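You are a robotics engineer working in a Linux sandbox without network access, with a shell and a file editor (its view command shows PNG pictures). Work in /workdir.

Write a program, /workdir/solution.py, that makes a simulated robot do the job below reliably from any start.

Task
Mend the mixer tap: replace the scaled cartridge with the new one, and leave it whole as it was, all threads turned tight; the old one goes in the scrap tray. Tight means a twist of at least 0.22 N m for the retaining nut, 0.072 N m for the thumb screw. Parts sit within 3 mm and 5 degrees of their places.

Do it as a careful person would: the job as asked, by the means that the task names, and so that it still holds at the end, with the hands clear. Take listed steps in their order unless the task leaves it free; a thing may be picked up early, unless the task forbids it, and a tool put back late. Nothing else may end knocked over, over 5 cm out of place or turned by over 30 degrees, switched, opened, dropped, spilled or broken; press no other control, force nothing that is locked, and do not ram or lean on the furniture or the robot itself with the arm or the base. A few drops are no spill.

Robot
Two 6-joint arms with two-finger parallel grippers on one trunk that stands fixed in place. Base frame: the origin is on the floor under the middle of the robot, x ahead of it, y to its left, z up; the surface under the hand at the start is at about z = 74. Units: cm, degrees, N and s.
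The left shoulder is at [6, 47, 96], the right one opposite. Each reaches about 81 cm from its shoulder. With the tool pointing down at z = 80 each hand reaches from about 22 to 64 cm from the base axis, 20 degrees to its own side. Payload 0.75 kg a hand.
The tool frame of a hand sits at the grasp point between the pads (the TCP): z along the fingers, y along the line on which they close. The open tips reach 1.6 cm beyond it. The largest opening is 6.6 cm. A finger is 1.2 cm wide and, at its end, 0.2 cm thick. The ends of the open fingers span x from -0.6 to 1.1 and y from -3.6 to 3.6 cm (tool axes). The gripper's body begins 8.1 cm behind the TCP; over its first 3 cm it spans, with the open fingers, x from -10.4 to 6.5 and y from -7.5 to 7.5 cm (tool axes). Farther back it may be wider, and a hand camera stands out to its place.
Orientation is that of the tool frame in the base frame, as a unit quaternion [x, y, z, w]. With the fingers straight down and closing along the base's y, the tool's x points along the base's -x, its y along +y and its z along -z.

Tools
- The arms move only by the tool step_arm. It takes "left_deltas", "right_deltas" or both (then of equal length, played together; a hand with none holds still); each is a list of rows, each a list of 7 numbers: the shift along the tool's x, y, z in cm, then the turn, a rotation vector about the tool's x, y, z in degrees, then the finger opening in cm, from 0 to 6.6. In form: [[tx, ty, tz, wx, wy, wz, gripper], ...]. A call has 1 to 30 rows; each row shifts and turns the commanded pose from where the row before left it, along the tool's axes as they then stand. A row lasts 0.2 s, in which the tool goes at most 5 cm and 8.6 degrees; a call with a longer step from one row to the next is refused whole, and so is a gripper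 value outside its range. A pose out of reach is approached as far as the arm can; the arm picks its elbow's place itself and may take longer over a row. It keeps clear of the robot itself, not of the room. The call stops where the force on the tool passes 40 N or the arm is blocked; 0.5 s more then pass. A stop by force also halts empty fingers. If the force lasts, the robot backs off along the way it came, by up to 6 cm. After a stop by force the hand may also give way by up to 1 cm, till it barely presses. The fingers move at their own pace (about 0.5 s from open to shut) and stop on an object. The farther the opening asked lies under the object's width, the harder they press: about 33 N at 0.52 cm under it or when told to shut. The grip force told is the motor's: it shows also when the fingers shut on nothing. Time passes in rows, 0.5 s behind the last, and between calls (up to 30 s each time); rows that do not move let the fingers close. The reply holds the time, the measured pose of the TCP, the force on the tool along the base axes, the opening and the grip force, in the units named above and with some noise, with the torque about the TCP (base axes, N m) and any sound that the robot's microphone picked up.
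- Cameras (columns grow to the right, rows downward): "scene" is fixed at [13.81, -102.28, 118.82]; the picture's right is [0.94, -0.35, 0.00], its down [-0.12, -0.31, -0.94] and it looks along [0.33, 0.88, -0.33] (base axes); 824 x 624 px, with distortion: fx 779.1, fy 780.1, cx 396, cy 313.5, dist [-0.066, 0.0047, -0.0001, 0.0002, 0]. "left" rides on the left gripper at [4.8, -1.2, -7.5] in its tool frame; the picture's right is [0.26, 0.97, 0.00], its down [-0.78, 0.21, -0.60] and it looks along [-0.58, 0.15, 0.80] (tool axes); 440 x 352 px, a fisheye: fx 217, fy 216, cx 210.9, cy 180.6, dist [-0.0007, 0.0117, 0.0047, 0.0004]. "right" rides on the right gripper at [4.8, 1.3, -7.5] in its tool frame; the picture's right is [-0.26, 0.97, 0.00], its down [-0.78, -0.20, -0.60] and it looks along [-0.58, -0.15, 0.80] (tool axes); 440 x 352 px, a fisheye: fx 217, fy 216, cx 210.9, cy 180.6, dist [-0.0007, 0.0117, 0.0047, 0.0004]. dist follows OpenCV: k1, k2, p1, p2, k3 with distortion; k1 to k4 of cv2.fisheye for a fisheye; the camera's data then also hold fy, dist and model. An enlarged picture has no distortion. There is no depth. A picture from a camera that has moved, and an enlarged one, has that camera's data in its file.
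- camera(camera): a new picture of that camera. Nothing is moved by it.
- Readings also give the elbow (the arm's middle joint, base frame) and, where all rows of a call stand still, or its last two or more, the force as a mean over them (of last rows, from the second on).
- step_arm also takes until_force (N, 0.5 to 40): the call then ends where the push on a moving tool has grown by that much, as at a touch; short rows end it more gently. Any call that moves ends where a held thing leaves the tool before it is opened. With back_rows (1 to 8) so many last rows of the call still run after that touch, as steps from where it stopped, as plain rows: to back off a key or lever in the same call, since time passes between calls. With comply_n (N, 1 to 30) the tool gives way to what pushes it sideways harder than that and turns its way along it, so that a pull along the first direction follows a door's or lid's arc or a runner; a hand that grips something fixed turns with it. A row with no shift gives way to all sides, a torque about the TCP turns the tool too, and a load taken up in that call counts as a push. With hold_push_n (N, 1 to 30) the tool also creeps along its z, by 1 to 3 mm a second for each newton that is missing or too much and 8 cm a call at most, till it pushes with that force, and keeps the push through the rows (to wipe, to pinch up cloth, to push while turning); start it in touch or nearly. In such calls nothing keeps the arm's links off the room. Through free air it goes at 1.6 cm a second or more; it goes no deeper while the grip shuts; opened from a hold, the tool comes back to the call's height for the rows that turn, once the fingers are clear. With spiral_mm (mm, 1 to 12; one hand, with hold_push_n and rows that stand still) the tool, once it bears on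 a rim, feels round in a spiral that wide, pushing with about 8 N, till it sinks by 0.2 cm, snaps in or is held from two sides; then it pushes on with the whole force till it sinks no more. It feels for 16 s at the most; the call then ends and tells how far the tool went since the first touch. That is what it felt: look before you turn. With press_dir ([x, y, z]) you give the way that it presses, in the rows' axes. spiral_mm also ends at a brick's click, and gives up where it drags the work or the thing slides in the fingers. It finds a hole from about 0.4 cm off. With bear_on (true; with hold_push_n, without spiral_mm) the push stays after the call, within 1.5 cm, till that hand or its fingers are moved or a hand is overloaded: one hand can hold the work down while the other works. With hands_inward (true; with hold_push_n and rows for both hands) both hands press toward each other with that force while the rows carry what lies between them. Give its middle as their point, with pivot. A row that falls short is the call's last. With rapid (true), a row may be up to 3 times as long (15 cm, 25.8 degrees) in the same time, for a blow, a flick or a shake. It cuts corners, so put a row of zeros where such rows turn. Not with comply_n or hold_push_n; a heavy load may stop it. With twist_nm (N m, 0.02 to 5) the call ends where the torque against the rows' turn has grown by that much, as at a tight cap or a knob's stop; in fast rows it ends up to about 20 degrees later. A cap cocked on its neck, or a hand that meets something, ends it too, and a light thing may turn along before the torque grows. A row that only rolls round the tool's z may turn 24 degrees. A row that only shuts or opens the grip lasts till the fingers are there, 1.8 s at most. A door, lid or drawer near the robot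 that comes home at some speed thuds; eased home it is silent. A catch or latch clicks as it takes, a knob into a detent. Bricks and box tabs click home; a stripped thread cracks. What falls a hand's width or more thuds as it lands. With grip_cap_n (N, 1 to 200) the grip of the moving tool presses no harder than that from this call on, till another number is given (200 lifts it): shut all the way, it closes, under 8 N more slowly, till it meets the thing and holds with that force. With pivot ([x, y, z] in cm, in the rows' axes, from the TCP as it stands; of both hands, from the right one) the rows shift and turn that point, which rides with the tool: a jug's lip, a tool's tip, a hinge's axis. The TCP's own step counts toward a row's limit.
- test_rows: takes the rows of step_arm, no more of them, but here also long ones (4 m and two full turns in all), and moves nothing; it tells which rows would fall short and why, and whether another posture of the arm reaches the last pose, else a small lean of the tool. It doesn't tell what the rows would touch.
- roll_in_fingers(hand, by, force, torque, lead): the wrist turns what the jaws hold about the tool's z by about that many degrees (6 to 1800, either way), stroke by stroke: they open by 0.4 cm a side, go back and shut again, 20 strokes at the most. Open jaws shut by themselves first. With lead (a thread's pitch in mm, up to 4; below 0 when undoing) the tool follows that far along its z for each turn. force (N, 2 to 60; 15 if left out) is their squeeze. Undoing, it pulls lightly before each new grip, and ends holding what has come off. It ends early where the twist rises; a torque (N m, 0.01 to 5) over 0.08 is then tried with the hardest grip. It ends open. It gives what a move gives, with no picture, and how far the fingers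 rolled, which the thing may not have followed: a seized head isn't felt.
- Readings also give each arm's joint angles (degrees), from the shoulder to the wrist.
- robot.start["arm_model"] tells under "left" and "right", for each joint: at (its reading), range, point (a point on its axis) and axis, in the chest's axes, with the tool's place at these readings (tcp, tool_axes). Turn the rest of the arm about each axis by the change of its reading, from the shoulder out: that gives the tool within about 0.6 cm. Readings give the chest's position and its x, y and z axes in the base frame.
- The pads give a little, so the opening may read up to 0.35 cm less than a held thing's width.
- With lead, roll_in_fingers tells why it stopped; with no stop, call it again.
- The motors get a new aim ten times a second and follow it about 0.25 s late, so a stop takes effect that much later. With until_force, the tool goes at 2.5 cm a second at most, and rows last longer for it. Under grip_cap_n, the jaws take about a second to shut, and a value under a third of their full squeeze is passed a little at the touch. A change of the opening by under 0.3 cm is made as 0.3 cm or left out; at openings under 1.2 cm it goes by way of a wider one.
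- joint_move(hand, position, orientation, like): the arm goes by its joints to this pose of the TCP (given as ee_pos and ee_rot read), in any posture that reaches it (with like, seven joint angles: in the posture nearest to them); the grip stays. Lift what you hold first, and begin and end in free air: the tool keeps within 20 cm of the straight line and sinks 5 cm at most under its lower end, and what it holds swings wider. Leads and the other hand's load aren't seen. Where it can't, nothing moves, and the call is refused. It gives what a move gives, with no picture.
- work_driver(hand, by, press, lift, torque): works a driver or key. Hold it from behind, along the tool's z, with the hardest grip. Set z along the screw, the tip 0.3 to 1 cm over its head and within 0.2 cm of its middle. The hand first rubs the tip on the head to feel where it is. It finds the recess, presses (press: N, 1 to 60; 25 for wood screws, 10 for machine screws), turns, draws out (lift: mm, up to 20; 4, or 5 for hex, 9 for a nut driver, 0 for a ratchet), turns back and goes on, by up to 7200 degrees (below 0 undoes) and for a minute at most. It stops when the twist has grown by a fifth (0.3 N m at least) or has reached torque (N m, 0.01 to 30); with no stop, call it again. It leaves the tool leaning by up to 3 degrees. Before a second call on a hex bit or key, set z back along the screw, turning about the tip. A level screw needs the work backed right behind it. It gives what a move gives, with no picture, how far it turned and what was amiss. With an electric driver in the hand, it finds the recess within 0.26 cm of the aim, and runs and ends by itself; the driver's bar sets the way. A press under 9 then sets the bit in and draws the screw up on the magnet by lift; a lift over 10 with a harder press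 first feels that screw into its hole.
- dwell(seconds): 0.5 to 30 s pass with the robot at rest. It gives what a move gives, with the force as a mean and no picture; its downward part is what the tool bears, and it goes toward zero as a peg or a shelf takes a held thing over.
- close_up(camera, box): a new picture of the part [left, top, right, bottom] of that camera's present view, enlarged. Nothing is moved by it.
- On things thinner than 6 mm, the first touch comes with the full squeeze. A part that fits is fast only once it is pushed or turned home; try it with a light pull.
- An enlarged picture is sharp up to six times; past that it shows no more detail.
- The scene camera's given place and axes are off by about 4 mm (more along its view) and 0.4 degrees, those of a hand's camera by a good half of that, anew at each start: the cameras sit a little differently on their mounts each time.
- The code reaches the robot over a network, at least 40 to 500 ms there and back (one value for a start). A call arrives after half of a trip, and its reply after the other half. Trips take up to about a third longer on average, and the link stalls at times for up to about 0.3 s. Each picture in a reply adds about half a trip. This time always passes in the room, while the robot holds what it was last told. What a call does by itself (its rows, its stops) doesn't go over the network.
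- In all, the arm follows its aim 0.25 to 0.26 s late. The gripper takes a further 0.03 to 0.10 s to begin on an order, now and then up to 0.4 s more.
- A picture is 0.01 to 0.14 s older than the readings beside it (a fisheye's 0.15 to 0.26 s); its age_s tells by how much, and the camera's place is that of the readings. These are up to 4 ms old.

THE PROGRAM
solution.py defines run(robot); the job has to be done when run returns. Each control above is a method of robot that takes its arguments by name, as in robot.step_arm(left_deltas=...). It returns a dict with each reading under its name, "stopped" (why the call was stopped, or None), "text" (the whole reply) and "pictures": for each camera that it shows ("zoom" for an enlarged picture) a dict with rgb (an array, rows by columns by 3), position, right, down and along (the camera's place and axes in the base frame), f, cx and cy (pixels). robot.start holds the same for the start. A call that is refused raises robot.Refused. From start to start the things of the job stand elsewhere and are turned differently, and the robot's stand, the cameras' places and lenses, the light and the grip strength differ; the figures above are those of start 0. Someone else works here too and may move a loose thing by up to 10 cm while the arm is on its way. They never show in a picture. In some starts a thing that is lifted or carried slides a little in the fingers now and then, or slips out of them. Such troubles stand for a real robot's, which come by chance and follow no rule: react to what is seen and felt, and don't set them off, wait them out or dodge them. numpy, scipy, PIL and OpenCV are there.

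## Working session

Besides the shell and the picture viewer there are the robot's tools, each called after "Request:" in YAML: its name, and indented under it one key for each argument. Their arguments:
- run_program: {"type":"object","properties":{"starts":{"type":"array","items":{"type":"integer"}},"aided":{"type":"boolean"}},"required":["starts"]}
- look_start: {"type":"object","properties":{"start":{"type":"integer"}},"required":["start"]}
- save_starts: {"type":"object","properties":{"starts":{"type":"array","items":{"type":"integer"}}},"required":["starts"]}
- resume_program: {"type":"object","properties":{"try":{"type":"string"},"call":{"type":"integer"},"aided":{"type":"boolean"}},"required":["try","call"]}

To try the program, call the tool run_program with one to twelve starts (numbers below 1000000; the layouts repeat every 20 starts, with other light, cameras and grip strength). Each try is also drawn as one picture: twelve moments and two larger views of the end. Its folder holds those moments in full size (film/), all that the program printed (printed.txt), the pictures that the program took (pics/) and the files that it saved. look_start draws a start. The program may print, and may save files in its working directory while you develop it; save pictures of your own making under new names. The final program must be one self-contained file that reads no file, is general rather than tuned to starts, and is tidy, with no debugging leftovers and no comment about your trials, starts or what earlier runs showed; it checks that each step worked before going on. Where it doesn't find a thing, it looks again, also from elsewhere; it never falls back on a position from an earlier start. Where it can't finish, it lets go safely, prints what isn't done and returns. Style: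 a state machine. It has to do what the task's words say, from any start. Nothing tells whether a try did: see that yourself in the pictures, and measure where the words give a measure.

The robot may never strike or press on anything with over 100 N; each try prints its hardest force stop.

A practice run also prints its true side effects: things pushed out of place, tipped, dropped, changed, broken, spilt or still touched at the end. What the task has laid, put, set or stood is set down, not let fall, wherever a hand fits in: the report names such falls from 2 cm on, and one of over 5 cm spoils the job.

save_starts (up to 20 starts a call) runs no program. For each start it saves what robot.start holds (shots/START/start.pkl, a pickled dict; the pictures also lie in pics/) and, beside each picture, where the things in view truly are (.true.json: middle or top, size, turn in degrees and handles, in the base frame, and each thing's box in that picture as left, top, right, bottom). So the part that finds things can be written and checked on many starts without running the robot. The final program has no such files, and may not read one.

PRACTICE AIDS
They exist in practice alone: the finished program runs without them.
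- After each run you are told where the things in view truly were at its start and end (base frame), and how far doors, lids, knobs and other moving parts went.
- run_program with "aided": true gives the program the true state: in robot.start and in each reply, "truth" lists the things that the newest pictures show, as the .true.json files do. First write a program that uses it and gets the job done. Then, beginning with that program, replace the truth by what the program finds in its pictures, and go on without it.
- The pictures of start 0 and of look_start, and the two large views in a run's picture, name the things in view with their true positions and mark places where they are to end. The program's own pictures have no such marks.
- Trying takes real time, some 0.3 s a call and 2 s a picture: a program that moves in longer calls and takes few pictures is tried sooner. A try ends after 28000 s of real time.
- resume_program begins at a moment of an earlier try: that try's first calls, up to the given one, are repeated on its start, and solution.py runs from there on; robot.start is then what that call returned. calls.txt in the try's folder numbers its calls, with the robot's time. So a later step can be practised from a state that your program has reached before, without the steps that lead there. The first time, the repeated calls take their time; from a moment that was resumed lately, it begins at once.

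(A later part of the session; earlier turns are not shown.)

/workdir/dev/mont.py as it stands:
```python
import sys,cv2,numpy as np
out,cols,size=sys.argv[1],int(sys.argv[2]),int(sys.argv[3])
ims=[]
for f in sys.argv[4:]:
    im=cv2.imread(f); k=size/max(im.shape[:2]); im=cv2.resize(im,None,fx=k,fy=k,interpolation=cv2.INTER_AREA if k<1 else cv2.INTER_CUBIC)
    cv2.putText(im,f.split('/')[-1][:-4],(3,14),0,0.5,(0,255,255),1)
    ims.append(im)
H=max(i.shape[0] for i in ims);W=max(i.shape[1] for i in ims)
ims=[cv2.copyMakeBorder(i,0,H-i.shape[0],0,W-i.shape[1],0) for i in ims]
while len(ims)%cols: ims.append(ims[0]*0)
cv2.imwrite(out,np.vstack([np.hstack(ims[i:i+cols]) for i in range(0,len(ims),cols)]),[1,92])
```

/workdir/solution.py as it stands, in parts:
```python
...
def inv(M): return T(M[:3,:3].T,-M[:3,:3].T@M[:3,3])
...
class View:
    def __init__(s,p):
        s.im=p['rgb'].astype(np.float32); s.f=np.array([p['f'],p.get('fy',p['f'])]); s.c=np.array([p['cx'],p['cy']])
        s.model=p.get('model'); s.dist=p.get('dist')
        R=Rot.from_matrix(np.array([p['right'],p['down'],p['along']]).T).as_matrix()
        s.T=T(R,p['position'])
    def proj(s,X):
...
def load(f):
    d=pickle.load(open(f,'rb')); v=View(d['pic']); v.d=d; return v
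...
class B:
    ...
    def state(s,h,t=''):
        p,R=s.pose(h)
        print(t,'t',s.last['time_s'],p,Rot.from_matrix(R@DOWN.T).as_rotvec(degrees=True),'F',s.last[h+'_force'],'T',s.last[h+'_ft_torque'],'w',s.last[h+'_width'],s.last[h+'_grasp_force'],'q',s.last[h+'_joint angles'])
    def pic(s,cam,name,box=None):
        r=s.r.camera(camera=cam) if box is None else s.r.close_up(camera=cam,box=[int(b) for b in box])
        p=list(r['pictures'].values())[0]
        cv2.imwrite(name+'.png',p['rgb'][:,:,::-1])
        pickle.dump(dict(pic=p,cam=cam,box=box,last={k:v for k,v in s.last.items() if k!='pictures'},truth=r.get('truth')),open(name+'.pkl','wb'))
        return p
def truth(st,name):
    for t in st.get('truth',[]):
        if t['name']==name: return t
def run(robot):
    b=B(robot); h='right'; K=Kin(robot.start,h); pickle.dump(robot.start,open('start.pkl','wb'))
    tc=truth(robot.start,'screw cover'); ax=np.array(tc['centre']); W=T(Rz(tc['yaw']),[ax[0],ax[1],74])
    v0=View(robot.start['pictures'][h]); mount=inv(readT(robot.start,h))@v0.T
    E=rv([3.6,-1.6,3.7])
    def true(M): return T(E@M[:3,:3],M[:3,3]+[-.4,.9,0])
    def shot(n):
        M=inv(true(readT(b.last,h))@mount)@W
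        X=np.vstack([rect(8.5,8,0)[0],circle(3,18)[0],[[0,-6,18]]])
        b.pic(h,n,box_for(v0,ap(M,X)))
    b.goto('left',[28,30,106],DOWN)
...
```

```bash
mkdir -p /workdir/dev/src && cd /workdir/dev/src && cat > 00_head.py <<'E'
"""Mends the mixer tap: strips it, swaps the cartridge, and builds it up again.

Units are cm, degrees, N and s. A frame is a 4 x 4 matrix; a twist is a small shift and a small turn, six numbers.
"""
import cv2
import numpy as np
from scipy.ndimage import gaussian_filter1d
from scipy.spatial import ConvexHull
from scipy.spatial.transform import Rotation

E
cat > 10_geometry.py <<'E'

# ---------------------------------------------------------------- frames

def frame(rotation=np.eye(3), origin=(0, 0, 0)):
    result = np.eye(4)
    result[:3, :3] = rotation
    result[:3, 3] = origin
    return result


def shift(x=0.0, y=0.0, z=0.0):
    return frame(origin=(x, y, z))


def turn(x=0.0, y=0.0, z=0.0):
    return frame(cv2.Rodrigues(np.radians(np.array([x, y, z], float)))[0])


def invert(pose):
    return frame(pose[:3, :3].T, -pose[:3, :3].T @ pose[:3, 3])


def apply(pose, points):
    return np.asarray(points) @ pose[:3, :3].T + pose[:3, 3]


def from_twist(twist):
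    return shift(*twist[:3]) @ turn(*twist[3:])


def to_twist(pose):
    return np.r_[pose[:3, 3], Rotation.from_matrix(pose[:3, :3]).as_rotvec(degrees=True)]


def carry(pose):
    """The matrix that restates a twist of a frame as the twist of another frame fixed in it at `pose`."""
    x, y, z = np.radians(pose[:3, 3])
    back = pose[:3, :3].T
    return np.block([[back, back @ np.array([[0, z, -y], [-z, 0, x], [y, -x, 0]])], [np.zeros((3, 3)), back]])


def heading(pose):
    return np.degrees(np.arctan2(pose[1, 0], pose[0, 0]))


def wrap(angle, period=360.0):
    return (angle + period / 2) % period - period / 2


def norm(vector):
    return float(np.linalg.norm(vector))


DOWN = turn(y=180)


class Chain:
    """Kinematics of one arm, from the model that the robot gives of itself."""
    JOINTS = [0, 1, 3, 4, 5, 6]

    def __init__(self, start, side):
        model = start["arm_model"][side]
        chest = np.array(start["chest position"])
        self.home = np.array(model["at"])[self.JOINTS]
        self.limits = np.array(model["range"])[self.JOINTS]
        self.points = np.array(model["point"])[self.JOINTS] + chest
        axes = np.array(model["axis"])[self.JOINTS]
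        self.axes = axes / np.linalg.norm(axes, axis=1, keepdims=True)
        self.tool = frame(Rotation.from_matrix(np.array(model["tool_axes"]).T).as_matrix(), model["tcp"] + chest)
        self.shoulder = self.points[1]

    def forward(self, joints):
        """The tool's pose, and its twist per degree of each joint."""
        pose, axes, points = np.eye(4), [], []
        for axis, point, angle in zip(self.axes, self.points, joints - self.home):
            axes.append(pose[:3, :3] @ axis)
            points.append(apply(pose, point))
            step = turn(*(axis * angle))
            step[:3, 3] = point - step[:3, :3] @ point
            pose = pose @ step
        pose = pose @ self.tool
        sweep = np.radians(np.cross(axes, pose[:3, 3] - np.array(points)))
        return pose, np.vstack([(sweep @ pose[:3, :3]).T, (np.array(axes) @ pose[:3, :3]).T])

    def inverse(self, pose, joints):
        joints = np.array(joints, float)
        for _ in range(40):
            at, jacobian = self.forward(joints)
            step = np.linalg.solve(jacobian.T @ jacobian + 1e-6 * np.eye(6), jacobian.T @ to_twist(invert(at) @ pose))
            joints += step / max(1.0, np.abs(step).max() / 15)
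            if np.abs(step).max() < 1e-3:
                break
        return joints

E
cat > 20_belief.py <<'E'

# ---------------------------------------------------------------- what is known of every pose

class Belief:
    """A Kalman filter over a tree of frames: the arms with their errors, the cameras and the things of the job.

    An arm is the branch "base" (its stand), "joints" (the reading, bent by unknown joint offsets), the tool
    itself (a little slack that changes with posture) and "eye" (the camera on its mount).
    """
    SLACK = np.array([0.03, 0.03, 0.03, 0.08, 0.08, 0.08])

    def __init__(self):
        self.covariance = np.zeros((0, 0))
        self.block, self.parent, self.local = {}, {}, {}
        self.chains, self.offsets, self.readings = {}, {}, {}

    def put(self, name, parent, pose, sigma):
        """Enters a frame, forgetting what was known of it."""
        if name not in self.block:
            size = len(self.covariance)
            self.block[name] = slice(size, size + 6)
            self.covariance = np.pad(self.covariance, (0, 6))
        self.covariance[self.block[name]] = 0
        self.covariance[:, self.block[name]] = 0
        self.parent[name], self.local[name] = parent, pose
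        self.loosen(name, sigma)

    def loosen(self, name, sigma):
        self.covariance[self.block[name], self.block[name]] += np.diag(np.square(sigma))

    def add_arm(self, side, chain, mount):
        self.chains[side], self.offsets[side + " joints"] = chain, np.zeros(6)
        self.put(side + " base", None, shift(*chain.shoulder), [0.6, 0.6, 0.3, 0.25, 0.25, 0.1])
        self.put(side + " joints", side + " base", None, [0.8, 1.0, 1.2, 2.0, 3.0, 3.0])
        self.put(side, side + " joints", np.eye(4), self.SLACK)
        self.put(side + " eye", side, mount, [0.15, 0.15, 0.2, 0.25, 0.25, 0.25])

    def read(self, side, pose, joints):
        """Takes a new reading of an arm; what was known of its slack fades as the posture changes."""
        if side in self.readings:
            travel = norm((joints - self.readings[side][1]) * [1, 1, 1, 0.5, 0.5, 0.2])
            keep = np.exp(-travel / 25)
            self.local[side] = from_twist(keep * to_twist(self.local[side]))
            self.covariance[self.block[side]] *= keep
            self.covariance[:, self.block[side]] *= keep
            self.loosen(side, self.SLACK * np.sqrt(1 - keep ** 2))
        self.readings[side] = pose, joints

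    def world(self, name):
        """A frame's pose in the base frame, and how its twist depends on the filter's errors."""
        if name is None:
            return np.eye(4), np.zeros((6, len(self.covariance)))
        local, own = self.local[name], np.eye(6)
        if name in self.offsets:
            side = name.split()[0]
            chain, (reading, joints) = self.chains[side], self.readings[side]
            bent, own = chain.forward(joints + self.offsets[name])
            local = shift(*-chain.shoulder) @ bent @ invert(chain.forward(joints)[0]) @ reading
        pose, jacobian = self.world(self.parent[name])
        jacobian = carry(local) @ jacobian
        jacobian[:, self.block[name]] += own
        return pose @ local, jacobian

    def relative(self, name, seen_from):
        (pose, jacobian), (origin, origin_jacobian) = self.world(name), self.world(seen_from)
        pose = invert(origin) @ pose
        return pose, jacobian - carry(pose) @ origin_jacobian

    def pose(self, name, seen_from=None):
        return self.relative(name, seen_from)[0]

    def spread(self, name, seen_from=None):
        jacobian = self.relative(name, seen_from)[1]
        return jacobian @ self.covariance @ jacobian.T

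    def attach(self, name, parent, sigma):
        """Makes a thing ride with another frame from now on, where it is now."""
        pose, jacobian = self.relative(name, parent)
        change = np.eye(len(self.covariance))
        change[self.block[name]] = jacobian
        self.covariance = change @ self.covariance @ change.T
        self.parent[name], self.local[name] = parent, pose
        self.loosen(name, sigma)

    def update(self, name, seen_from, information, pull):
        """Takes in a measurement of a relative pose, given as the cost e'He/2 - g'e of its twist e."""
        jacobian = self.relative(name, seen_from)[1]
        cross = self.covariance @ jacobian.T
        gain = cross @ np.linalg.inv(np.eye(6) + information @ jacobian @ cross)
        self.covariance -= gain @ information @ cross.T
        self.covariance = (self.covariance + self.covariance.T) / 2
        correction = gain @ pull
        for other, block in self.block.items():
            if other in self.offsets:
                self.offsets[other] += correction[block]
            else:
                self.local[other] = self.local[other] @ from_twist(correction[block])

    def know(self, name, seen_from, pose, sigma):
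        """Takes in that a frame stands at `pose`; an infinite sigma leaves that part free."""
        information = np.diag(1 / np.square(sigma))
        self.update(name, seen_from, information, information @ to_twist(invert(self.pose(name, seen_from)) @ pose))

E
cat > 30_shapes.py <<'E'

# ---------------------------------------------------------------- shapes

ANY = (0.0, 0.0, 0.0)
COOL = (-1.0, 0.0, 1.0)
RED = (1.0, -1.0, 0.0)
DARK = (-0.33, -0.33, -0.33)


def prism(outline, bottom, top):
    return [(x, y, z) for x, y in outline for z in (bottom, top)]


def oblong(half_x, half_y, y=0.0):
    return [(-half_x, y - half_y), (half_x, y - half_y), (half_x, y + half_y), (-half_x, y + half_y)]


def ring(radius, count=24):
    angles = np.arange(count) * 2 * np.pi / count
    return radius * np.c_[np.cos(angles), np.sin(angles)]


class Shape:
    """The edges that a thing shows and the convex solids that it hides others with, in its own frame.

    An edge point is a row of place, direction, outward side and tint: the mix of log colours in which the
    inside is stronger than the outside, or ANY for an edge of unknown look.
    """

    def __init__(self):
        self.rows, self.walls, self.solids, self.corners = [], [], [], np.zeros((0, 3))

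    def solid(self, points):
        self.solids.append(np.unique(ConvexHull(points).equations.round(6), axis=0))
        self.corners = np.vstack([self.corners, points])
        return self

    def line(self, a, b, outward, tint=ANY, step=0.2):
        self.rows.append(self.segment(a, b, outward, tint, step))
        return self

    @staticmethod
    def segment(a, b, outward, tint, step):
        a, b = np.array(a, float), np.array(b, float)
        count = max(2, int(norm(b - a) / step))
        along = (np.arange(count)[:, None] + 1) / (count + 1)
        return np.c_[a + (b - a) * along, np.tile(np.r_[(b - a) / norm(b - a), outward, tint], (count, 1))]

    def loop(self, outline, z, tint=ANY, step=0.2):
        for a, b in zip(outline, np.roll(outline, -1, axis=0)):
            self.line((*a, z), (*b, z), (b[1] - a[1], a[0] - b[0], 0), tint, step)
        return self

    def circle(self, radius, z, tint=ANY, centre=(0, 0)):
        unit = ring(1.0, int(np.clip(radius * 30, 16, 60)))
        zero = np.zeros(len(unit))
        self.rows.append(np.c_[centre + radius * unit, zero + z, -unit[:, 1], unit[:, 0], zero, unit, zero,
                               np.tile(tint, (len(unit), 1))])
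        return self

    def round(self, bottom, top, radius, top_radius=None, tint=None):
        """A cylinder or cone about the z axis; with a tint, its outline counts as an edge."""
        top_radius = top_radius or radius
        if tint is not None:
            self.walls.append((bottom, top, radius, top_radius, tint))
        return self.solid([(*p, bottom) for p in ring(radius)] + [(*p, top) for p in ring(top_radius)])

    def edges(self, eye):
        rows = list(self.rows)
        for bottom, top, radius, top_radius, tint in self.walls:
            reach = radius + (top_radius - radius) * (eye[2] - bottom) / (top - bottom)
            if abs(reach) < norm(eye[:2]):
                for side in (-1, 1):
                    angle = np.arctan2(eye[1], eye[0]) + side * np.arccos(reach / norm(eye[:2]))
                    out = np.array([np.cos(angle), np.sin(angle)])
                    rows.append(self.segment((*out * radius, bottom), (*out * top_radius, top), (*out, 0), tint, 0.15))
        return np.vstack(rows)

    def hides(self, points, eye, margin):
        hidden = np.zeros(len(points), bool)
        for planes in self.solids:
            height = points @ planes[:, :3].T + planes[:, 3] - margin
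            rate = (eye - points) @ planes[:, :3].T + 1e-12
            crossing = -height / rate
            enter = np.where(rate < 0, crossing, 0).max(axis=1)
            hidden |= np.maximum(enter, 0) < np.minimum(np.where(rate > 0, crossing, 1).min(axis=1), 1)
        return hidden


def finger_shape(width):
    shape = Shape()
    for side in (-1, 1):
        def at(x, y, z):
            return x, side * (width / 2 + y), z
        shape.solid([at(x, y, z) for z, xs, ys in ((1.6, (-0.15, 0.87), (0, 0.25)), (-1.5, (-1.25, 1.45), (0.25, 1.55)),
                                                   (-6, (-2.8, 2.3), (0.6, 3.5))) for x in xs for y in ys])
        shape.line(at(0.863, 0.274, 1.4), at(1.447, 1.545, -1.5), (1, side, 0), DARK)
        if width > 3.7:
            shape.line(at(0.05, 0, 1.6), at(0.7, 0, 1.6), (0, -side, 0.3), DARK, 0.1)
            shape.line(at(-0.268, 0.025, 1.3), at(-1.238, 0.293, -1.5), (-0.3, -side, 0), DARK)
    return shape


TABLE_Z = 74.0
FLOOR_Z = 74.4

SHAPES = {
    "tap": Shape().loop(oblong(8, 7.5), 0.35, COOL, 0.3).solid(prism(oblong(4.7, 3.7), 0.4, 4.2))
    .round(4, 12.4, 2.7).solid(prism(oblong(1.7, 5.8, -5.8), 6, 10.5)),
    "dome": Shape().round(0, 1.6, 2.6).round(1.6, 2.7, 2.6, 2.0),
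    "lever": Shape().round(0, 2.3, 2.05).solid(prism(oblong(1.2, 4.4, -4.4), 1.4, 2.0))
    .circle(0.2, 2.1, COOL, (0.5, -3.06)).circle(0.2, 2.1, RED, (-0.5, -3.06)).circle(2.0, 2.25),
    "cover": Shape().round(0, 1.2, 1.2, tint=ANY).circle(1.18, 1.2),
}
SEATS = {"cover": 17.5, "lever": 15.2, "dome": 12.4}

E
cat > 40_vision.py <<'E'

# ---------------------------------------------------------------- pictures

class View:
    """One picture, and the lens that it was taken through."""

    def __init__(self, picture):
        self.rgb = picture["rgb"]
        self.log = np.log(self.rgb.astype(np.float32) + 12)
        self.size = np.array(self.rgb.shape[1::-1])
        self.focus = np.array([picture["f"], picture.get("fy", picture["f"])])
        self.centre = np.array([picture["cx"], picture["cy"]])
        self.fisheye = picture.get("model") == "fisheye"
        self.dist = np.array(picture.get("dist", np.zeros(5)), float)
        axes = np.array([picture["right"], picture["down"], picture["along"]]).T
        self.pose = frame(Rotation.from_matrix(axes).as_matrix(), picture["position"])

    def project(self, points):
        k = self.dist
        if self.fisheye:
            radius = np.linalg.norm(points[..., :2], axis=-1, keepdims=True) + 1e-9
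            angle = np.arctan2(radius, points[..., 2:])
            flat = points[..., :2] / radius * angle * np.polyval([*k[::-1], 1], np.minimum(angle, 1.4) ** 2)
        else:
            flat = points[..., :2] / np.maximum(points[..., 2:], 1e-2)
            flat = flat * np.polyval([k[1], k[0], 1], np.minimum(np.sum(flat ** 2, axis=-1, keepdims=True), 1))
        return flat * self.focus + self.centre

    def inside(self, pixels, border=3):
        return np.all((pixels > border) & (pixels < self.size - 1 - border), axis=-1)

    def sample(self, pixels, image):
        grid = pixels.reshape(len(pixels), -1, 2).astype(np.float32)
        values = cv2.remap(image, grid[..., 0], grid[..., 1], cv2.INTER_LINEAR, borderMode=cv2.BORDER_REPLICATE)
        return values.reshape(pixels.shape[:-1] + image.shape[2:])

    def box_for(self, points):
        """The part of this fisheye's view whose enlargement just holds the points."""
        flat = np.clip(points[:, :2] / np.maximum(points[:, 2:], 1e-2), -1.1, 1.1)
        middle, half = (flat.max(axis=0) + flat.min(axis=0)) / 2, np.ptp(flat, axis=0).max() / 2
        want = np.r_[middle - half, middle + half]
        aim = want.copy()
        for _ in range(12):
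            sides = self.project(np.array([[aim[0], middle[1], 1], [middle[0], aim[1], 1],
                                           [aim[2], middle[1], 1], [middle[0], aim[3], 1]]))
            box = np.clip(sides[range(4), [0, 1, 0, 1]], 0, np.tile(self.size, 2))
            corners = (box[[[0, 1], [2, 1], [2, 3], [0, 3]]] - self.centre) / self.focus
            got = cv2.fisheye.undistortPoints(corners[:, None], np.eye(3), self.dist)[:, 0]
            aim = np.clip(aim + 0.6 * (want - np.r_[got.min(axis=0), got.max(axis=0)]), -1.2, 1.2)
        return [int(value) for value in np.round(box)]


class Fit:
    """Lays a shape's edges onto those in a picture, starting from a pose in the camera's frame and its covariance."""
    CONTRAST = 0.03
    FLOOR = np.array([0.015, 0.015, 0.015, 0.1, 0.1, 0.1])

    def __init__(self, view, shape, pose, covariance, blockers):
        self.view, self.shape, self.pose, self.blockers = view, shape, pose, blockers
        self.prior = covariance + np.diag(self.FLOOR ** 2)
        self.twist = np.zeros(6)
        self.share, self.count = 0.0, 0
        if self.search():
            for reach in (4.0, 2.5, 2.0):
                self.refine(reach)

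    def trace(self):
        """The visible edge points at the present twist: pixel, outward normal, tint and motion per twist."""
        pose = self.pose @ from_twist(self.twist)
        eye = invert(pose)[:3, 3]
        rows = self.shape.edges(eye)
        seen = apply(pose, rows[:, :3])
        shown = ~self.shape.hides(rows[:, :3], eye, -0.03) & (seen[:, 2] > 1) & self.view.inside(self.view.project(seen))
        for shape, other in self.blockers:
            shown &= ~shape.hides(apply(invert(other), seen), invert(other)[:3, 3], 0.06)
        rows = rows[shown]

        def pixels(points, twist=np.zeros(6)):
            return self.view.project(apply(pose @ from_twist(twist), points))
        at = pixels(rows[:, :3])
        along = pixels(rows[:, :3] + 0.01 * rows[:, 3:6]) - at
        normal = along[:, ::-1] * [1, -1] / (np.linalg.norm(along, axis=1, keepdims=True) + 1e-12)
        normal *= np.sign(np.sum(normal * (pixels(rows[:, :3] + 0.01 * rows[:, 6:9]) - at), axis=1, keepdims=True))
        motion = np.stack([(pixels(rows[:, :3], 0.01 * unit) - at) / 0.01 for unit in np.eye(6)], axis=-1)
        return at, normal, rows[:, 9:], motion

    def slopes(self, blur):
        smooth = cv2.GaussianBlur(self.view.log, (0, 0), blur)
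        return [slope * blur for slope in np.gradient(smooth, axis=(1, 0))]

    def strength(self, slopes, pixels, normal, tint):
        """How much each of a row of pixels per edge point looks like that edge."""
        by_x, by_y = (self.view.sample(pixels, slope) for slope in slopes)
        nx, ny = normal[:, 0, None, None], normal[:, 1, None, None]
        across, along = by_x * nx + by_y * ny, by_y * nx - by_x * ny
        tinted = -np.sum(across * tint[:, None], axis=-1) - np.abs(np.sum(along * tint[:, None], axis=-1))
        plain = (np.linalg.norm(across, axis=-1) - np.linalg.norm(along, axis=-1)) / 1.7
        return np.where(tint.any(axis=1)[:, None], tinted, plain)

    def search(self):
        """Narrows a cloud of twists down on the best-looking ones, from blurred edges to sharp ones."""
        random = np.random.default_rng(0)
        cloud, stiffness = 2.0 * self.prior, np.linalg.inv(self.prior)
        for _ in range(8):
            at, normal, tint, motion = self.trace()
            if len(at) < 12:
                return False
            across = np.einsum("ni,nij->nj", normal, motion)
            scatter = np.sqrt(np.mean(np.sum(across @ cloud * across, axis=1)))
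            if scatter < 1.0:
                break
            steps = random.multivariate_normal(np.zeros(6), cloud, 800)
            look = self.strength(self.slopes(max(1.0, scatter / 4)), at[:, None] + (motion @ steps.T).transpose(0, 2, 1),
                                 normal, tint)
            twists = self.twist + steps
            score = 100 * np.tanh(look / (2 * self.CONTRAST)).mean(axis=0) - np.sum(twists @ stiffness * twists, axis=1) / 2
            best = twists[np.argsort(score)[-30:]]
            self.twist, cloud = best.mean(axis=0), 1.5 * np.cov(best.T) + 0.05 * cloud
        return True

    def refine(self, reach):
        at, normal, tint, motion = self.trace()
        if len(at) < 12:
            self.share, self.count = 0.0, 0
            return
        steps = np.arange(-reach - 0.5, reach + 0.6, 0.5)
        look = self.strength(self.slopes(1.0), at[:, None] + normal[:, None] * steps[:, None], normal, tint)
        before, here, after = look[:, :-2], look[:, 1:-1], look[:, 2:]
        peaks = np.where((here >= before) & (here >= after), here * (1 - 0.6 * (steps[1:-1] / reach) ** 2), -1)
        pick = np.arange(len(at)), peaks.argmax(axis=1)
        found = (peaks[pick] > 0) & (here[pick] > self.CONTRAST / 2)
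        bend = np.minimum(before[pick] - 2 * here[pick] + after[pick], -1e-9)
        across = np.einsum("ni,nij->nj", normal, motion)
        offset = steps[1:-1][pick[1]] + 0.25 * np.clip((before[pick] - after[pick]) / bend, -2, 2) + across @ self.twist
        for _ in range(4):
            miss = offset - across @ self.twist
            weight = found * np.tanh(here[pick] / self.CONTRAST) / (1 + (miss / (reach / 3)) ** 2) * min(1.0, 100 / len(at))
            information, pull = across.T * weight @ across, across.T @ (weight * offset)
            self.twist = np.linalg.solve(information + np.linalg.inv(self.prior), pull)
        soften = np.linalg.inv(np.eye(6) + information * self.FLOOR ** 2)
        self.information, self.pull = soften @ information, soften @ pull
        self.pixels, self.good = at + (motion @ self.twist - motion @ self.twist) + normal * (offset - across @ self.twist)[:, None], found & (np.abs(miss) < 1.2)
        self.share, self.count = self.good.mean(), len(at)
        self.surprise = np.sqrt(self.twist @ np.linalg.solve(self.prior, self.twist))

E
cat > 50_arm.py <<'E'

# ---------------------------------------------------------------- the arms

class Arm:
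    """One arm with its fingers and camera. Poses are true ones, as far as the belief knows them."""
    PLAY = np.array([0.15, 0.7, 0.45, 0.2, 0.2, 0.2])
    OPEN = 6.6

    def __init__(self, robot, belief, side):
        self.robot, self.belief, self.side = robot, belief, side
        self.chain = Chain(robot.start, side)
        self.lens = View(robot.start["pictures"][side])
        self.mount = invert(self.read_pose(robot.start)) @ self.lens.pose
        belief.add_arm(side, self.chain, self.mount)
        self.opening = self.OPEN
        self.lead = np.zeros(6)
        self.play = self.PLAY.copy()
        self.take(robot.start)

    def read_pose(self, reply):
        return frame(Rotation.from_quat(reply[self.side + "_ee_rot"]).as_matrix(), reply[self.side + "_ee_pos"])

    def take(self, reply):
        reading = self.read_pose(reply)
        self.joints = np.array(reply[self.side + "_joint angles"])[Chain.JOINTS]
        at, jacobian = self.chain.forward(self.joints)
        self.joints += np.linalg.solve(jacobian.T @ jacobian + 1e-3 * np.eye(6), jacobian.T @ to_twist(invert(at) @ reading))
        self.belief.read(self.side, reading, self.joints)
        self.width, self.squeeze = reply[self.side + "_width"], reply[self.side + "_grasp_force"]
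        self.force, self.torque = np.array(reply[self.side + "_force"]), np.array(reply[self.side + "_ft_torque"])
        self.stopped, self.text = reply["stopped"], reply["text"]

    @property
    def pose(self):
        return self.belief.pose(self.side)

    def solve(self, pose, near):
        """The joint readings at which the tool truly has this pose."""
        offsets, local = self.belief.offsets[self.side + " joints"], self.belief.local
        base = local[self.side + " base"] @ shift(*-self.chain.shoulder)
        rest = invert(self.chain.forward(self.joints)[0]) @ self.belief.readings[self.side][0] @ local[self.side]
        return self.chain.inverse(invert(base) @ pose @ invert(rest), near + offsets) - offsets

    def send(self, rows, **options):
        rows = [[float(value) for value in row] + [float(self.opening)] for row in rows]
        self.take(self.robot.step_arm(**{self.side + "_deltas": rows}, **options))

    def follow(self, poses, rest=0, **options):
        """Goes through the poses, a row each; every joint's aim leads by the play that its friction leaves."""
        joints, lead, aims = self.joints, self.lead, [self.joints + self.lead]
        for pose in poses:
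            solved = self.solve(pose, joints)
            lead = np.clip(lead + (solved - joints) * self.play / 0.04, -self.play, self.play)
            joints = solved
            aims.append(joints + lead)
        aims += aims[-1:] * rest
        aimed = [self.chain.forward(aim)[0] for aim in aims]
        rows = [to_twist(invert(a) @ b) for a, b in zip(aimed, aimed[1:])]
        before = self.joints
        for first in range(0, len(rows), 30):
            self.send(rows[first:first + 30], **options)
            if self.stopped:
                self.lead = np.zeros(6)
                return
        moved = np.abs(self.joints - before) > 0.1
        self.lead = np.where(moved & (np.abs(lead) >= self.play), lead, np.clip(aims[-1] - self.joints, -self.play, self.play))

    def line(self, target, start=None, pace=3.0):
        """Poses along the straight way to a target, with steps of at most `pace` cm and twice as many degrees."""
        start = self.pose if start is None else start
        twist = to_twist(invert(start) @ target)
        count = int(np.ceil(max(norm(twist[:3]) / pace, norm(twist[3:]) / min(6.0, 4 * pace), 1e-3)))
        return [start @ from_twist(twist * (step + 1) / count) for step in range(count)]

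    def go(self, target, pace=3.0, **options):
        self.follow(self.line(target, pace=pace), **options)

    def miss(self, target):
        return to_twist(invert(target) @ self.pose)

    def settle(self, target, within=0.04, tries=6):
        for _ in range(tries):
            miss = self.miss(target)
            if norm(miss[:2]) < within and abs(miss[2]) < 3 * within and norm(miss[3:]) < 12 * within:
                break
            self.go(target)

    def grip(self, opening, **options):
        self.opening = opening
        self.send([np.zeros(6)], **options)

    def picture(self, points=None):
        """The camera's whole view, or the enlarged part of it that holds the points (given in the camera's frame)."""
        if points is None:
            view = View(self.robot.camera(camera=self.side)["pictures"][self.side])
        else:
            view = View(self.robot.close_up(camera=self.side, box=self.lens.box_for(points))["pictures"]["zoom"])
        self.belief.read(self.side, view.pose @ invert(self.mount), self.joints)
        return view

E
cat > ../build.py <<'E'
import sys,glob,base64,os,re
# usage: build.py [tail.py [state.pkl]]
src=''.join(open(f).read() for f in sorted(glob.glob('/workdir/dev/src/*.py')))
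open('/workdir/dev/core.py','w').write(src)
if len(sys.argv)>1:
    st=base64.b64encode(open(sys.argv[2],'rb').read()).decode() if len(sys.argv)>2 else ''
    src+='\nSTATE='+repr(st)+'\n'+open('/workdir/dev/devlib.py').read()+'\n'+open(sys.argv[1]).read()
open('/workdir/solution.py','w').write(src.rstrip('\n')+'\n')
compile(src,'solution.py','exec')
E
cat > ../devlib.py <<'E'
import pickle, base64, zlib, io, sys, time, copy
np.set_printoptions(precision=2, suppress=True, linewidth=200)
class Link:
    """counts calls and logs them"""
    def __init__(s, robot, n=0):
        s.robot, s.n, s.start, s.Refused, s.t = robot, n, robot.start, robot.Refused, 0
        s.truth = {}; s.last = {}; s.logf = open('calls_log.txt', 'w'); s.pic=None
        s.note(robot.start)
    def note(s, r):
        for t in r.get('truth', []) or []: s.truth[t['name']] = t
        s.last.update({k: v for k, v in r.items() if k != 'pictures'})
        s.t = r.get('time_s', s.t)
        if r.get('pictures'): s.pic=list(r['pictures'].values())[0]
    def __getattr__(s, name):
        if name.startswith('__'): raise AttributeError(name)
        def f(**k):
            s.n += 1
            r = getattr(s.robot, name)(**k); s.note(r)
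            kk = {a: (len(b), np.round(np.sum(b, 0)[:6], 2).tolist(), b[-1][6]) if a.endswith('deltas') else b for a, b in k.items()}
            h = 'left' if 'left_deltas' in k or k.get('hand') == 'left' else 'right'
            extra = [l for l in r['text'].split('\n') if not l.startswith(('left_', 'right_', 'time_s', 'chest', 'right j', 'left j', 'truth'))] if name not in ('camera', 'close_up') else ''
            print(s.n, s.t, name, kk, '->', *[r.get(h + x) for x in ('_ee_pos', '_force', '_ft_torque', '_width', '_grasp_force') if h + x in r], extra or '', file=s.logf, flush=True)
            return r
        return f
class _P(pickle.Pickler):
    def persistent_id(s, o):
        if isinstance(o, Link): return 'link'
        if isinstance(o, type) and globals().get(o.__name__) is o: return 'cls:' + o.__name__
def dumps(o):
    b = io.BytesIO(); _P(b).dump(o); return zlib.compress(b.getvalue())
def loads(b, link=None):
    class U(pickle.Unpickler):
        def persistent_load(s, i): return link if i == 'link' else globals()[i[4:]]
    return U(io.BytesIO(zlib.decompress(b))).load()
def _view_get(s): return {k: v for k, v in s.__dict__.items() if k != 'log'}
def _view_set(s, d): s.__dict__.update(d); s.log = np.log(s.rgb.astype(np.float32) + 12)
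View.__getstate__, View.__setstate__ = _view_get, _view_set
def overlay(view, fits, k=2):
    im = cv2.resize(view.rgb[:, :, ::-1], None, fx=k, fy=k, interpolation=cv2.INTER_CUBIC)
    def dot(u, c, r=14):
        if np.abs(u).max() < 3000: cv2.circle(im, tuple(((u + .5) * k * 16 - 8).astype(int).tolist()), r, c, -1, cv2.LINE_AA, 4)
    for f in fits:
        if not f.count: continue
        at = f.trace()[0]
        for u in at: dot(u, (255, 0, 255), 12)
        for u in f.pixels[f.good]: dot(u, (0, 255, 0))
    return im
E
cat > ../t1.py <<'E'
class X:
    def __init__(s, link):
        s.robot = link; s.belief = Belief(); s.right = Arm(link, s.belief, 'right'); s.left = Arm(link, s.belief, 'left')
        t = link.truth['screw cover']
        s.belief.put('tap', None, shift(*t['centre'][:2], 74) @ turn(z=t['yaw']), [.05, .05, .02, .02, .02, .4])
        for n, z in SEATS.items(): s.belief.put(n, 'tap', shift(z=z), [.02, .02, .02, .2, .2, 1])
    def look(s, names, tag, arm=None, fit=True, pad=0.6):
        arm = arm or s.right; b = s.belief; eye = arm.side + ' eye'
        shapes = {**{n: SHAPES[n] for n in SHAPES if n in b.block}, arm.side: finger_shape(arm.width)}
        pts = []
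        for n in names:
            M = b.pose(n, eye); sh = shapes[n]
            c = apply(M, sh.edges(invert(M)[:3, 3])[:, :3] if n in ('tap', arm.side) else sh.corners)
            sg = np.sqrt(np.diag(b.spread(n, eye))[:3].max()) * 2 + pad
            pts += [c + d for d in ([sg, sg, 0], [-sg, -sg, 0])]
        v = arm.picture(np.vstack(pts)); fits = []
        open(f'{s.robot.n:03d}_{tag}.pkl', 'wb').write(dumps(dict(view=v, belief=b, width=arm.width, truth=s.robot.truth)))
        for n in names if fit else []:
            f = Fit(v, shapes[n], b.pose(n, eye), b.spread(n, eye), [(shapes[o], b.pose(o, eye)) for o in shapes if o != n]); fits.append(f)
            if f.count: print('  fit', n, 'n', f.count, 'share %.2f' % f.share, 'surprise %.1f' % f.surprise, f.twist)
            if f.share > .5: b.update(n, eye, f.information, f.pull)
        cv2.imwrite(f'{s.robot.n:03d}_{tag}.jpg', overlay(v, fits))
    def scene(s, p, tag, half=35):
        v = View(s.robot.start['pictures']['scene']) if not hasattr(s, 'sv') else s.sv
        s.sv = v; u = v.project(apply(invert(v.pose), p))
        pic = s.robot.close_up(camera='scene', box=[int(x) for x in (u[0] - half * 1.32, u[1] - half, u[0] + half * 1.32, u[1] + half)])['pictures']['zoom']
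        cv2.imwrite(f'{s.robot.n:03d}_{tag}.jpg', pic['rgb'][:, :, ::-1])
        open(f'{s.robot.n:03d}_{tag}.pkl', 'wb').write(dumps(dict(view=View(pic), belief=s.belief, width=s.right.width, truth=s.robot.truth)))
    def save(s, tag):
        open(f'state_{s.robot.n:03d}_{tag}.bin', 'wb').write(dumps((s.robot.n, s.robot.truth, s))); print('saved', s.robot.n, tag, 't', s.robot.t)
    def over(s, z, roll, x=0, y=0):
        p = s.belief.pose('tap')[:3, 3]
        return shift(p[0] + x, p[1] + y, z) @ turn(z=roll) @ DOWN
    def report(s, t, target=None):
        a = s.right
        print(t, s.robot.n, a.pose[:3, 3], '' if target is None else a.miss(target), 'F', a.force, 'T', a.torque, 'w', a.width, a.squeeze, a.stopped or '')
def restore(robot):
    link = Link(robot); link.n, tr, x = loads(base64.b64decode(STATE), link); link.truth = {**tr, **link.truth}; return x
E
cat > ../e1.py <<'E'
def run(robot):
    x = X(Link(robot)); a = x.right; b = x.belief
    try: print(open('/workdir/dev/build.py').read()[:20])
    except Exception as e: print('no read', e)
    x.left.go(shift(30, 32, 104) @ DOWN)
    for z, roll, dx, dy in ((103, 0, 0, -4), (99, 0, 0, 0), (98, -60, 0, 0), (97, -120, 0, 0), (97, 70, 0, 0), (96, 20, 0, 0)):
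        a.go(x.over(z, roll, dx, dy), rest=1); x.report('at', x.over(z, roll, dx, dy))
        x.look(['tap', 'lever', 'cover', 'right'] if z < 100 else ['tap'], 'cal')
    print(b.offsets, to_twist(b.local['right base']), to_twist(invert(a.mount) @ b.local['right eye']), np.sqrt(np.diag(b.spread('cover', 'right'))))
    rng = np.random.default_rng(0)
    for i in range(8):
        T = x.over(97 + rng.uniform(-1, 1), 20, *rng.uniform(-.5, .5, 2))
        for k in range(3):
            q0, l0 = a.joints, a.lead; want = a.solve(T, a.joints)
            a.go(T); print(i, k, 'miss', a.miss(T)[:3], 'want', want - q0, 'err', a.joints - want, 'lead0', l0)
    x.save('cal')
E
cd /workdir && cat dev/t1.py >> dev/devlib.py && rm dev/t1.py && python3 dev/build.py dev/e1.py
```

```text
(no output)
```

Request:
run_program:
  starts: [0]
  aided: true

```text
start 0: the program ran to its end; ended at 50 s after 37 calls; force stops 0; side effects: none; picture: runs/005_start0/film.png
truly, at the start (base frame, cm): mixer body middle [39.0, -11.0, 80.7], turned -146.0 degrees; new cartridge middle [55.6, -55.8, 77.7], turned -88.0 degrees; mixer lever middle [38.2, -9.8, 90.7], turned -146.0 degrees; dome shroud middle [40.1, -12.6, 87.8], turned -146.0 degrees; screw cover middle [40.1, -12.6, 92.2], turned -146.0 degrees; scrap top [42.9, 16.4, 74.4], turned -79.0 degrees; scrap tray middle [42.9, 16.4, 75.5], turned -79.0 degrees; brown parts tray middle [47.2, -48.1, 74.8], turned -88.0 degrees
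truly, at the end (base frame, cm): mixer body middle [39.0, -11.0, 80.7], turned -146.0 degrees; new cartridge middle [55.6, -55.8, 77.7], turned -88.0 degrees; mixer lever middle [38.2, -9.8, 90.7], turned -146.0 degrees; dome shroud middle [40.1, -12.6, 87.8], turned -146.0 degrees; screw cover middle [40.1, -12.6, 92.2], turned -146.0 degrees; scrap top [42.9, 16.4, 74.4], turned -79.0 degrees; scrap tray middle [42.9, 16.4, 75.5], turned -79.0 degrees; tap leaflet middle [75.6, -15.7, 87.3], turned -83.0 degrees; brown parts tray middle [47.2, -48.1, 74.8], turned -88.0 degrees
0.1  -0.01 -0.16 -0.05  0.22  0.1 ] err [ 0.06 -0.19  0.13  0.01 -0.24 -0.02] lead0 [ 0.15 -0.7   0.45  0.2   0.09 -0.2 ]
3 0 miss [-0.24 -0.18 -0.13] want [-0.57 -0.65 -0.01 -0.01  0.96 -0.49] err [-0.29 -0.08 -0.13 -0.01 -0.27 -0.16] lead0 [-0.15 -0.7  -0.45 -0.08  0.2   0.2 ]
3 1 miss [ 0.3  -0.1   0.06] want [0.3  0.08 0.13 0.01 0.26 0.16] err [ 0.07 -0.36  0.7  -0.06  0.09  0.09] lead0 [-0.15 -0.7  -0.45 -0.12  0.2  -0.2 ]
3 2 miss [-0.02  0.09 -0.19] want [-0.07  0.36 -0.7   0.06 -0.08 -0.09] err [ 0.1  -0.01 -0.34 -0.04  0.2   0.11] lead0 [ 0.15  0.7   0.45 -0.01  0.2   0.2 ]
4 0 miss [0.07 0.18 0.25] want [ 1.14 -0.03  0.71  0.04 -0.53  1.13] err [ 0.18 -0.07  0.6   0.13 -0.72 -0.02] lead0 [-0.15  0.7  -0.45  0.2  -0.2  -0.2 ]
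4 1 miss [-0.1  -0.23 -0.29] want [-0.17  0.07 -0.6  -0.13  0.72  0.02] err [-0.28  0.08 -0.69 -0.03  0.79 -0.04] lead0 [ 0.15  0.29  0.45  0.2  -0.2   0.2 ]
4 2 miss [-0.    0.14  0.06] want [ 0.28 -0.08  0.68  0.03 -0.79  0.04] err [ 0.19  0.03  0.07 -0.12 -0.26 -0.  ] lead0 [-0.15  0.7  -0.45 -0.2   0.2   0.2 ]
5 0 miss [ 0.02 -0.13 -0.1 ] want [-1.04  1.23  0.45  0.12 -1.53 -0.84] err [-0.07 -0.25  0.23 -0.13 -0.06 -0.12] lead0 [ 0.15 -0.7   0.45  0.06 -0.2   0.2 ]
5 1 miss [-0.07  0.06 -0.03] want [ 0.07  0.25 -0.23  0.13  0.06  0.12] err [-0.    0.36 -0.64  0.1   0.49  0.39] lead0 [-0.15  0.7   0.45  0.2  -0.2  -0.2 ]
5 2 miss [ 0.11 -0.01  0.31] want [ 0.   -0.35  0.64 -0.1  -0.49 -0.39] err [ 0.07  0.3   0.11 -0.07  0.17 -0.21] lead0 [ 0.13  0.7  -0.45  0.2  -0.2   0.2 ]
6 0 miss [0.12 0.04 0.02] want [-0.12 -1.86  2.    0.07 -0.72  0.16] err [ 0.13 -0.19  0.35 -0.06 -0.15 -0.13] lead0 [ 0.08 -0.7   0.45 -0.2  -0.2  -0.2 ]
6 1 miss [ 0.03 -0.09 -0.04] want [-0.13  0.2  -0.36  0.06  0.15  0.14] err [-0.08 -0.21  0.26  0.02 -0.11 -0.13] lead0 [-0.15 -0.7   0.45  0.2  -0.2   0.2 ]
6 2 miss [-0.03 -0.03 -0.17] want [ 0.08  0.21 -0.26 -0.02  0.11  0.13] err [-0.03 -0.14 -0.09 -0.03  0.08  0.15] lead0 [-0.15  0.7  -0.45  0.18  0.2   0.2 ]
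7 0 miss [ 0.03  0.08 -0.06] want [ 0.33  1.59 -1.63  0.03  0.19  0.15] err [ 0.07 -0.03 -0.05  0.06  0.03  0.24] lead0 [ 0.15  0.7  -0.45  0.09  0.2   0.2 ]
7 1 miss [-0.06  0.04  0.08] want [-0.07  0.04  0.05 -0.06 -0.03 -0.24] err [ 0.06  0.1  -0.03 -0.12 -0.16 -0.32] lead0 [ 0.15  0.7  -0.45  0.14  0.2   0.2 ]
7 2 miss [ 0.02 -0.13  0.12] want [-0.06 -0.1   0.02  0.12  0.17  0.32] err [-0.12  0.19 -0.1  -0.03  0.33  0.06] lead0 [-0.15  0.7   0.1  -0.04  0.2  -0.2 ]
saved 37 cal t 50.3
```

```bash
cd /workdir/runs/005_start0 && head -50 printed.txt; python3 ../../dev/mont.py /tmp/a.jpg 3 620 *_cal.jpg
```

```text
import sys,glob,base
at 2 [ 40.07 -16.68 102.76] [ 0.03 -0.08  0.24  0.11  0.23 -0.  ] F [-6.4 -5.5 -3.8] T [ 0.05 -0.1   0.05] w 6.6 0.1 
  fit tap n 145 share 0.97 surprise 2.1 [ 1.82  1.84 -0.19  0.88 -3.27 -3.73]
at 4 [ 40.08 -12.69  99.08] [ 0.02 -0.09 -0.08  0.09 -0.04 -0.35] F [-5.5 -5.  -0.9] T [-0.11  0.09 -0.01] w 6.6 0.1 
  fit tap n 150 share 0.91 surprise 2.4 [-0.13  0.09 -0.03  0.24 -0.6   0.06]
  fit lever n 32 share 0.94 surprise 1.6 [ 0.05 -0.19 -0.01  0.61  0.2   0.2 ]
  fit cover n 51 share 0.82 surprise 1.2 [ 0.01  0.   -0.05 -0.02  0.02 -0.01]
  fit right n 56 share 1.00 surprise 0.7 [ 0.05  0.    0.01  0.04  0.06 -0.14]
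at 6 [ 40.35 -12.28  97.95] [ 0.15  0.37  0.05 -0.41 -0.03  0.12] F [-6.4 -6.8 -2.5] T [ 0.06 -0.09  0.05] w 6.6 0.2 
  fit tap n 154 share 1.00 surprise 0.8 [ 0.02  0.03  0.01  0.07 -0.03 -0.12]
  fit lever n 32 share 1.00 surprise 1.8 [ 0.01 -0.06 -0.01  0.19  0.02 -0.04]
  fit cover n 51 share 0.92 surprise 1.0 [ 0.   -0.   -0.04 -0.02 -0.   -0.  ]
  fit right n 56 share 1.00 surprise 0.5 [-0.    0.01  0.    0.01  0.02 -0.05]
at 8 [ 39.93 -12.69  96.89] [-0.17 -0.1   0.11  0.05 -0.46 -0.07] F [7.2 7.  1.1] T [-0.04  0.08  0.04] w 6.6 0.0 
  fit tap n 131 share 1.00 surprise 1.2 [ 0.05 -0.01 -0.03 -0.04 -0.08 -0.09]
  fit lever n 32 share 1.00 surprise 1.5 [ 0.02 -0.04  0.02  0.05  0.04  0.1 ]
  fit cover n 51 share 0.75 surprise 0.8 [ 0.   -0.   -0.03 -0.01  0.02  0.  ]
  fit right n 56 share 0.79 surprise 0.6 [ 0.    0.01  0.   -0.01  0.01 -0.01]
at 10 [ 39.91 -12.68  96.8 ] [   0.15    0.15    0.2    -0.17   -0.78 -163.16] F [ 6.4  5.6 -0.1] T [-0.13  0.03 -0.02] w 6.6 0.1 
  fit tap n 133 share 1.00 surprise 1.0 [-0.01  0.01 -0.02  0.02  0.02 -0.08]
  fit lever n 32 share 1.00 surprise 1.2 [ 0.01 -0.02  0.02  0.    0.01  0.04]
  fit cover n 51 share 0.75 surprise 0.5 [ 0.    0.   -0.02 -0.03  0.02  0.  ]
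  fit right n 56 share 0.71 surprise 0.5 [ 0.    0.01  0.   -0.    0.   -0.01]
at 12 [ 40.   -12.78  96.33] [ 0.16 -0.14 -0.33  0.16 -0.12  0.42] F [2.4 2.3 1.3] T [-0.04  0.13 -0.03] w 6.6 0.0 
  fit tap n 112 share 0.98 surprise 1.8 [-0.06  0.05  0.05  0.09  0.05  0.05]
  fit lever n 32 share 1.00 surprise 0.7 [ 0.    0.02 -0.   -0.05  0.01 -0.01]
  fit cover n 49 share 0.78 surprise 1.5 [ 0.02  0.01 -0.05 -0.02  0.   -0.01]
  fit right n 56 share 1.00 surprise 0.4 [ 0.    0.   -0.    0.    0.02 -0.02]
{'right joints': array([ 1.24, -0.68,  0.62,  1.05, -3.93, -2.4 ]), 'left joints': array([0., 0., 0., 0., 0., 0.])} [  5.67 -47.91  95.88   0.16   0.18   0.02] [ 0.01  0.03  0.03 -0.01 -0.22  0.11] [0.02 0.02 0.03 0.21 0.21 1.01]
0 0 miss [ 0.11  0.07 -0.5 ] want [-0.21 -0.89 -0.4   0.17  1.19 -0.69] err [-0.04 -0.77  0.33  0.39 -0.2  -0.43] lead0 [ 0.05  0.7   0.45 -0.2  -0.2  -0.2 ]
0 1 miss [-0.1   0.09 -0.17] want [ 0.03  0.81 -0.38 -0.4   0.29  0.46] err [-0.01  0.31 -0.83  0.14  0.58  0.25] lead0 [-0.15 -0.7  -0.45  0.2   0.2  -0.2 ]
0 2 miss [-0.1  -0.05  0.16] want [ 0.02 -0.3   0.82 -0.14 -0.57 -0.25] err [-0.05  0.26 -0.11 -0.13 -0.05 -0.11] lead0 [-0.04  0.7  -0.45 -0.2   0.2   0.2 ]
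1 0 miss [-0.03  0.1  -0.1 ] want [ 0.3   2.27 -1.68  0.13 -0.68  0.36] err [ 0.1  -0.29  0.28 -0.01 -0.53  0.05] lead0 [ 0.07 -0.7   0.45 -0.2  -0.2  -0.2 ]
1 1 miss [ 0.05  0.01 -0.08] want [-0.09  0.29 -0.28  0.01  0.54 -0.05] err [-0.01  0.06 -0.25  0.11  0.4  -0.08] lead0 [ 0.15  0.7  -0.45  0.2  -0.2   0.2 ]
1 2 miss [-0.   -0.1   0.09] want [ 0.01 -0.06  0.25 -0.11 -0.4   0.08] err [-0.12  0.02  0.14  0.04 -0.04  0.05] lead0 [-0.15  0.7  -0.45  0.2   0.2   0.05]
2 0 miss [-0.13 -0.09  0.24] want [-0.1  -0.99 -0.79 -0.04  1.66 -0.28] err [-0.1   0.41 -0.22 -0.16  0.06  0.05] lead0 [ 0.01 -0.4   0.45 -0.2  -0.2   0.2 ]
2 1 miss [0.03 0.1  0.09] want [ 0.1  -0.41  0.23  0.16 -0.07 -0.05] err [ 0.1   0.01  0.17  0.05 -0.22 -0.1 ] lead0 [-0.15 -0.7  -0.45 -0.2   0.2  -0.2 ]
2 2 miss [ 0.    0.06 -0.09] want [-0.1  -0.01 -0.16 -0.05  0.22  0.1 ] err [ 0.06 -0.19  0.13  0.01 -0.24 -0.02] lead0 [ 0.15 -0.7   0.45  0.2   0.09 -0.2 ]
3 0 miss [-0.24 -0.18 -0.13] want [-0.57 -0.65 -0.01 -0.01  0.96 -0.49] err [-0.29 -0.08 -0.13 -0.01 -0.27 -0.16] lead0 [-0.15 -0.7  -0.45 -0.08  0.2   0.2 ]
3 1 miss [ 0.3  -0.1   0.06] want [0.3  0.08 0.13 0.01 0.26 0.16] err [ 0.07 -0.36  0.7  -0.06  0.09  0.09] lead0 [-0.15 -0.7  -0.45 -0.12  0.2  -0.2 ]
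3 2 miss [-0.02  0.09 -0.19] want [-0.07  0.36 -0.7   0.06 -0.08 -0.09] err [ 0.1  -0.01 -0.34 -0.04  0.2   0.11] lead0 [ 0.15  0.7   0.45 -0.01  0.2   0.2 ]
4 0 miss [0.07 0.18 0.25] want [ 1.14 -0.03  0.71  0.04 -0.53  1.13] err [ 0.18 -0.07  0.6   0.13 -0.72 -0.02] lead0 [-0.15  0.7  -0.45  0.2  -0.2  -0.2 ]
4 1 miss [-0.1  -0.23 -0.29] want [-0.17  0.07 -0.6  -0.13  0.72  0.02] err [-0.28  0.08 -0.69 -0.03  0.79 -0.04] lead0 [ 0.15  0.29  0.45  0.2  -0.2   0.2 ]
4 2 miss [-0.    0.14  0.06] want [ 0.28 -0.08  0.68  0.03 -0.79  0.04] err [ 0.19  0.03  0.07 -0.12 -0.26 -0.  ] lead0 [-0.15  0.7  -0.45 -0.2   0.2   0.2 ]
5 0 miss [ 0.02 -0.13 -0.1 ] want [-1.04  1.23  0.45  0.12 -1.53 -0.84] err [-0.07 -0.25  0.23 -0.13 -0.06 -0.12] lead0 [ 0.15 -0.7   0.45  0.06 -0.2   0.2 ]
5 1 miss [-0.07  0.06 -0.03] want [ 0.07  0.25 -0.23  0.13  0.06  0.12] err [-0.    0.36 -0.64  0.1   0.49  0.39] lead0 [-0.15  0.7   0.45  0.2  -0.2  -0.2 ]
5 2 miss [ 0.11 -0.01  0.31] want [ 0.   -0.35  0.64 -0.1  -0.49 -0.39] err [ 0.07  0.3   0.11 -0.07  0.17 -0.21] lead0 [ 0.13  0.7  -0.45  0.2  -0.2   0.2 ]
6 0 miss [0.12 0.04 0.02] want [-0.12 -1.86  2.    0.07 -0.72  0.16] err [ 0.13 -0.19  0.35 -0.06 -0.15 -0.13] lead0 [ 0.08 -0.7   0.45 -0.2  -0.2  -0.2 ]
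6 1 miss [ 0.03 -0.09 -0.04] want [-0.13  0.2  -0.36  0.06  0.15  0.14] err [-0.08 -0.21  0.26  0.02 -0.11 -0.13] lead0 [-0.15 -0.7   0.45  0.2  -0.2   0.2 ]
6 2 miss [-0.03 -0.03 -0.17] want [ 0.08  0.21 -0.26 -0.02  0.11  0.13] err [-0.03 -0.14 -0.09 -0.03  0.08  0.15] lead0 [-0.15  0.7  -0.45  0.18  0.2   0.2 ]
```

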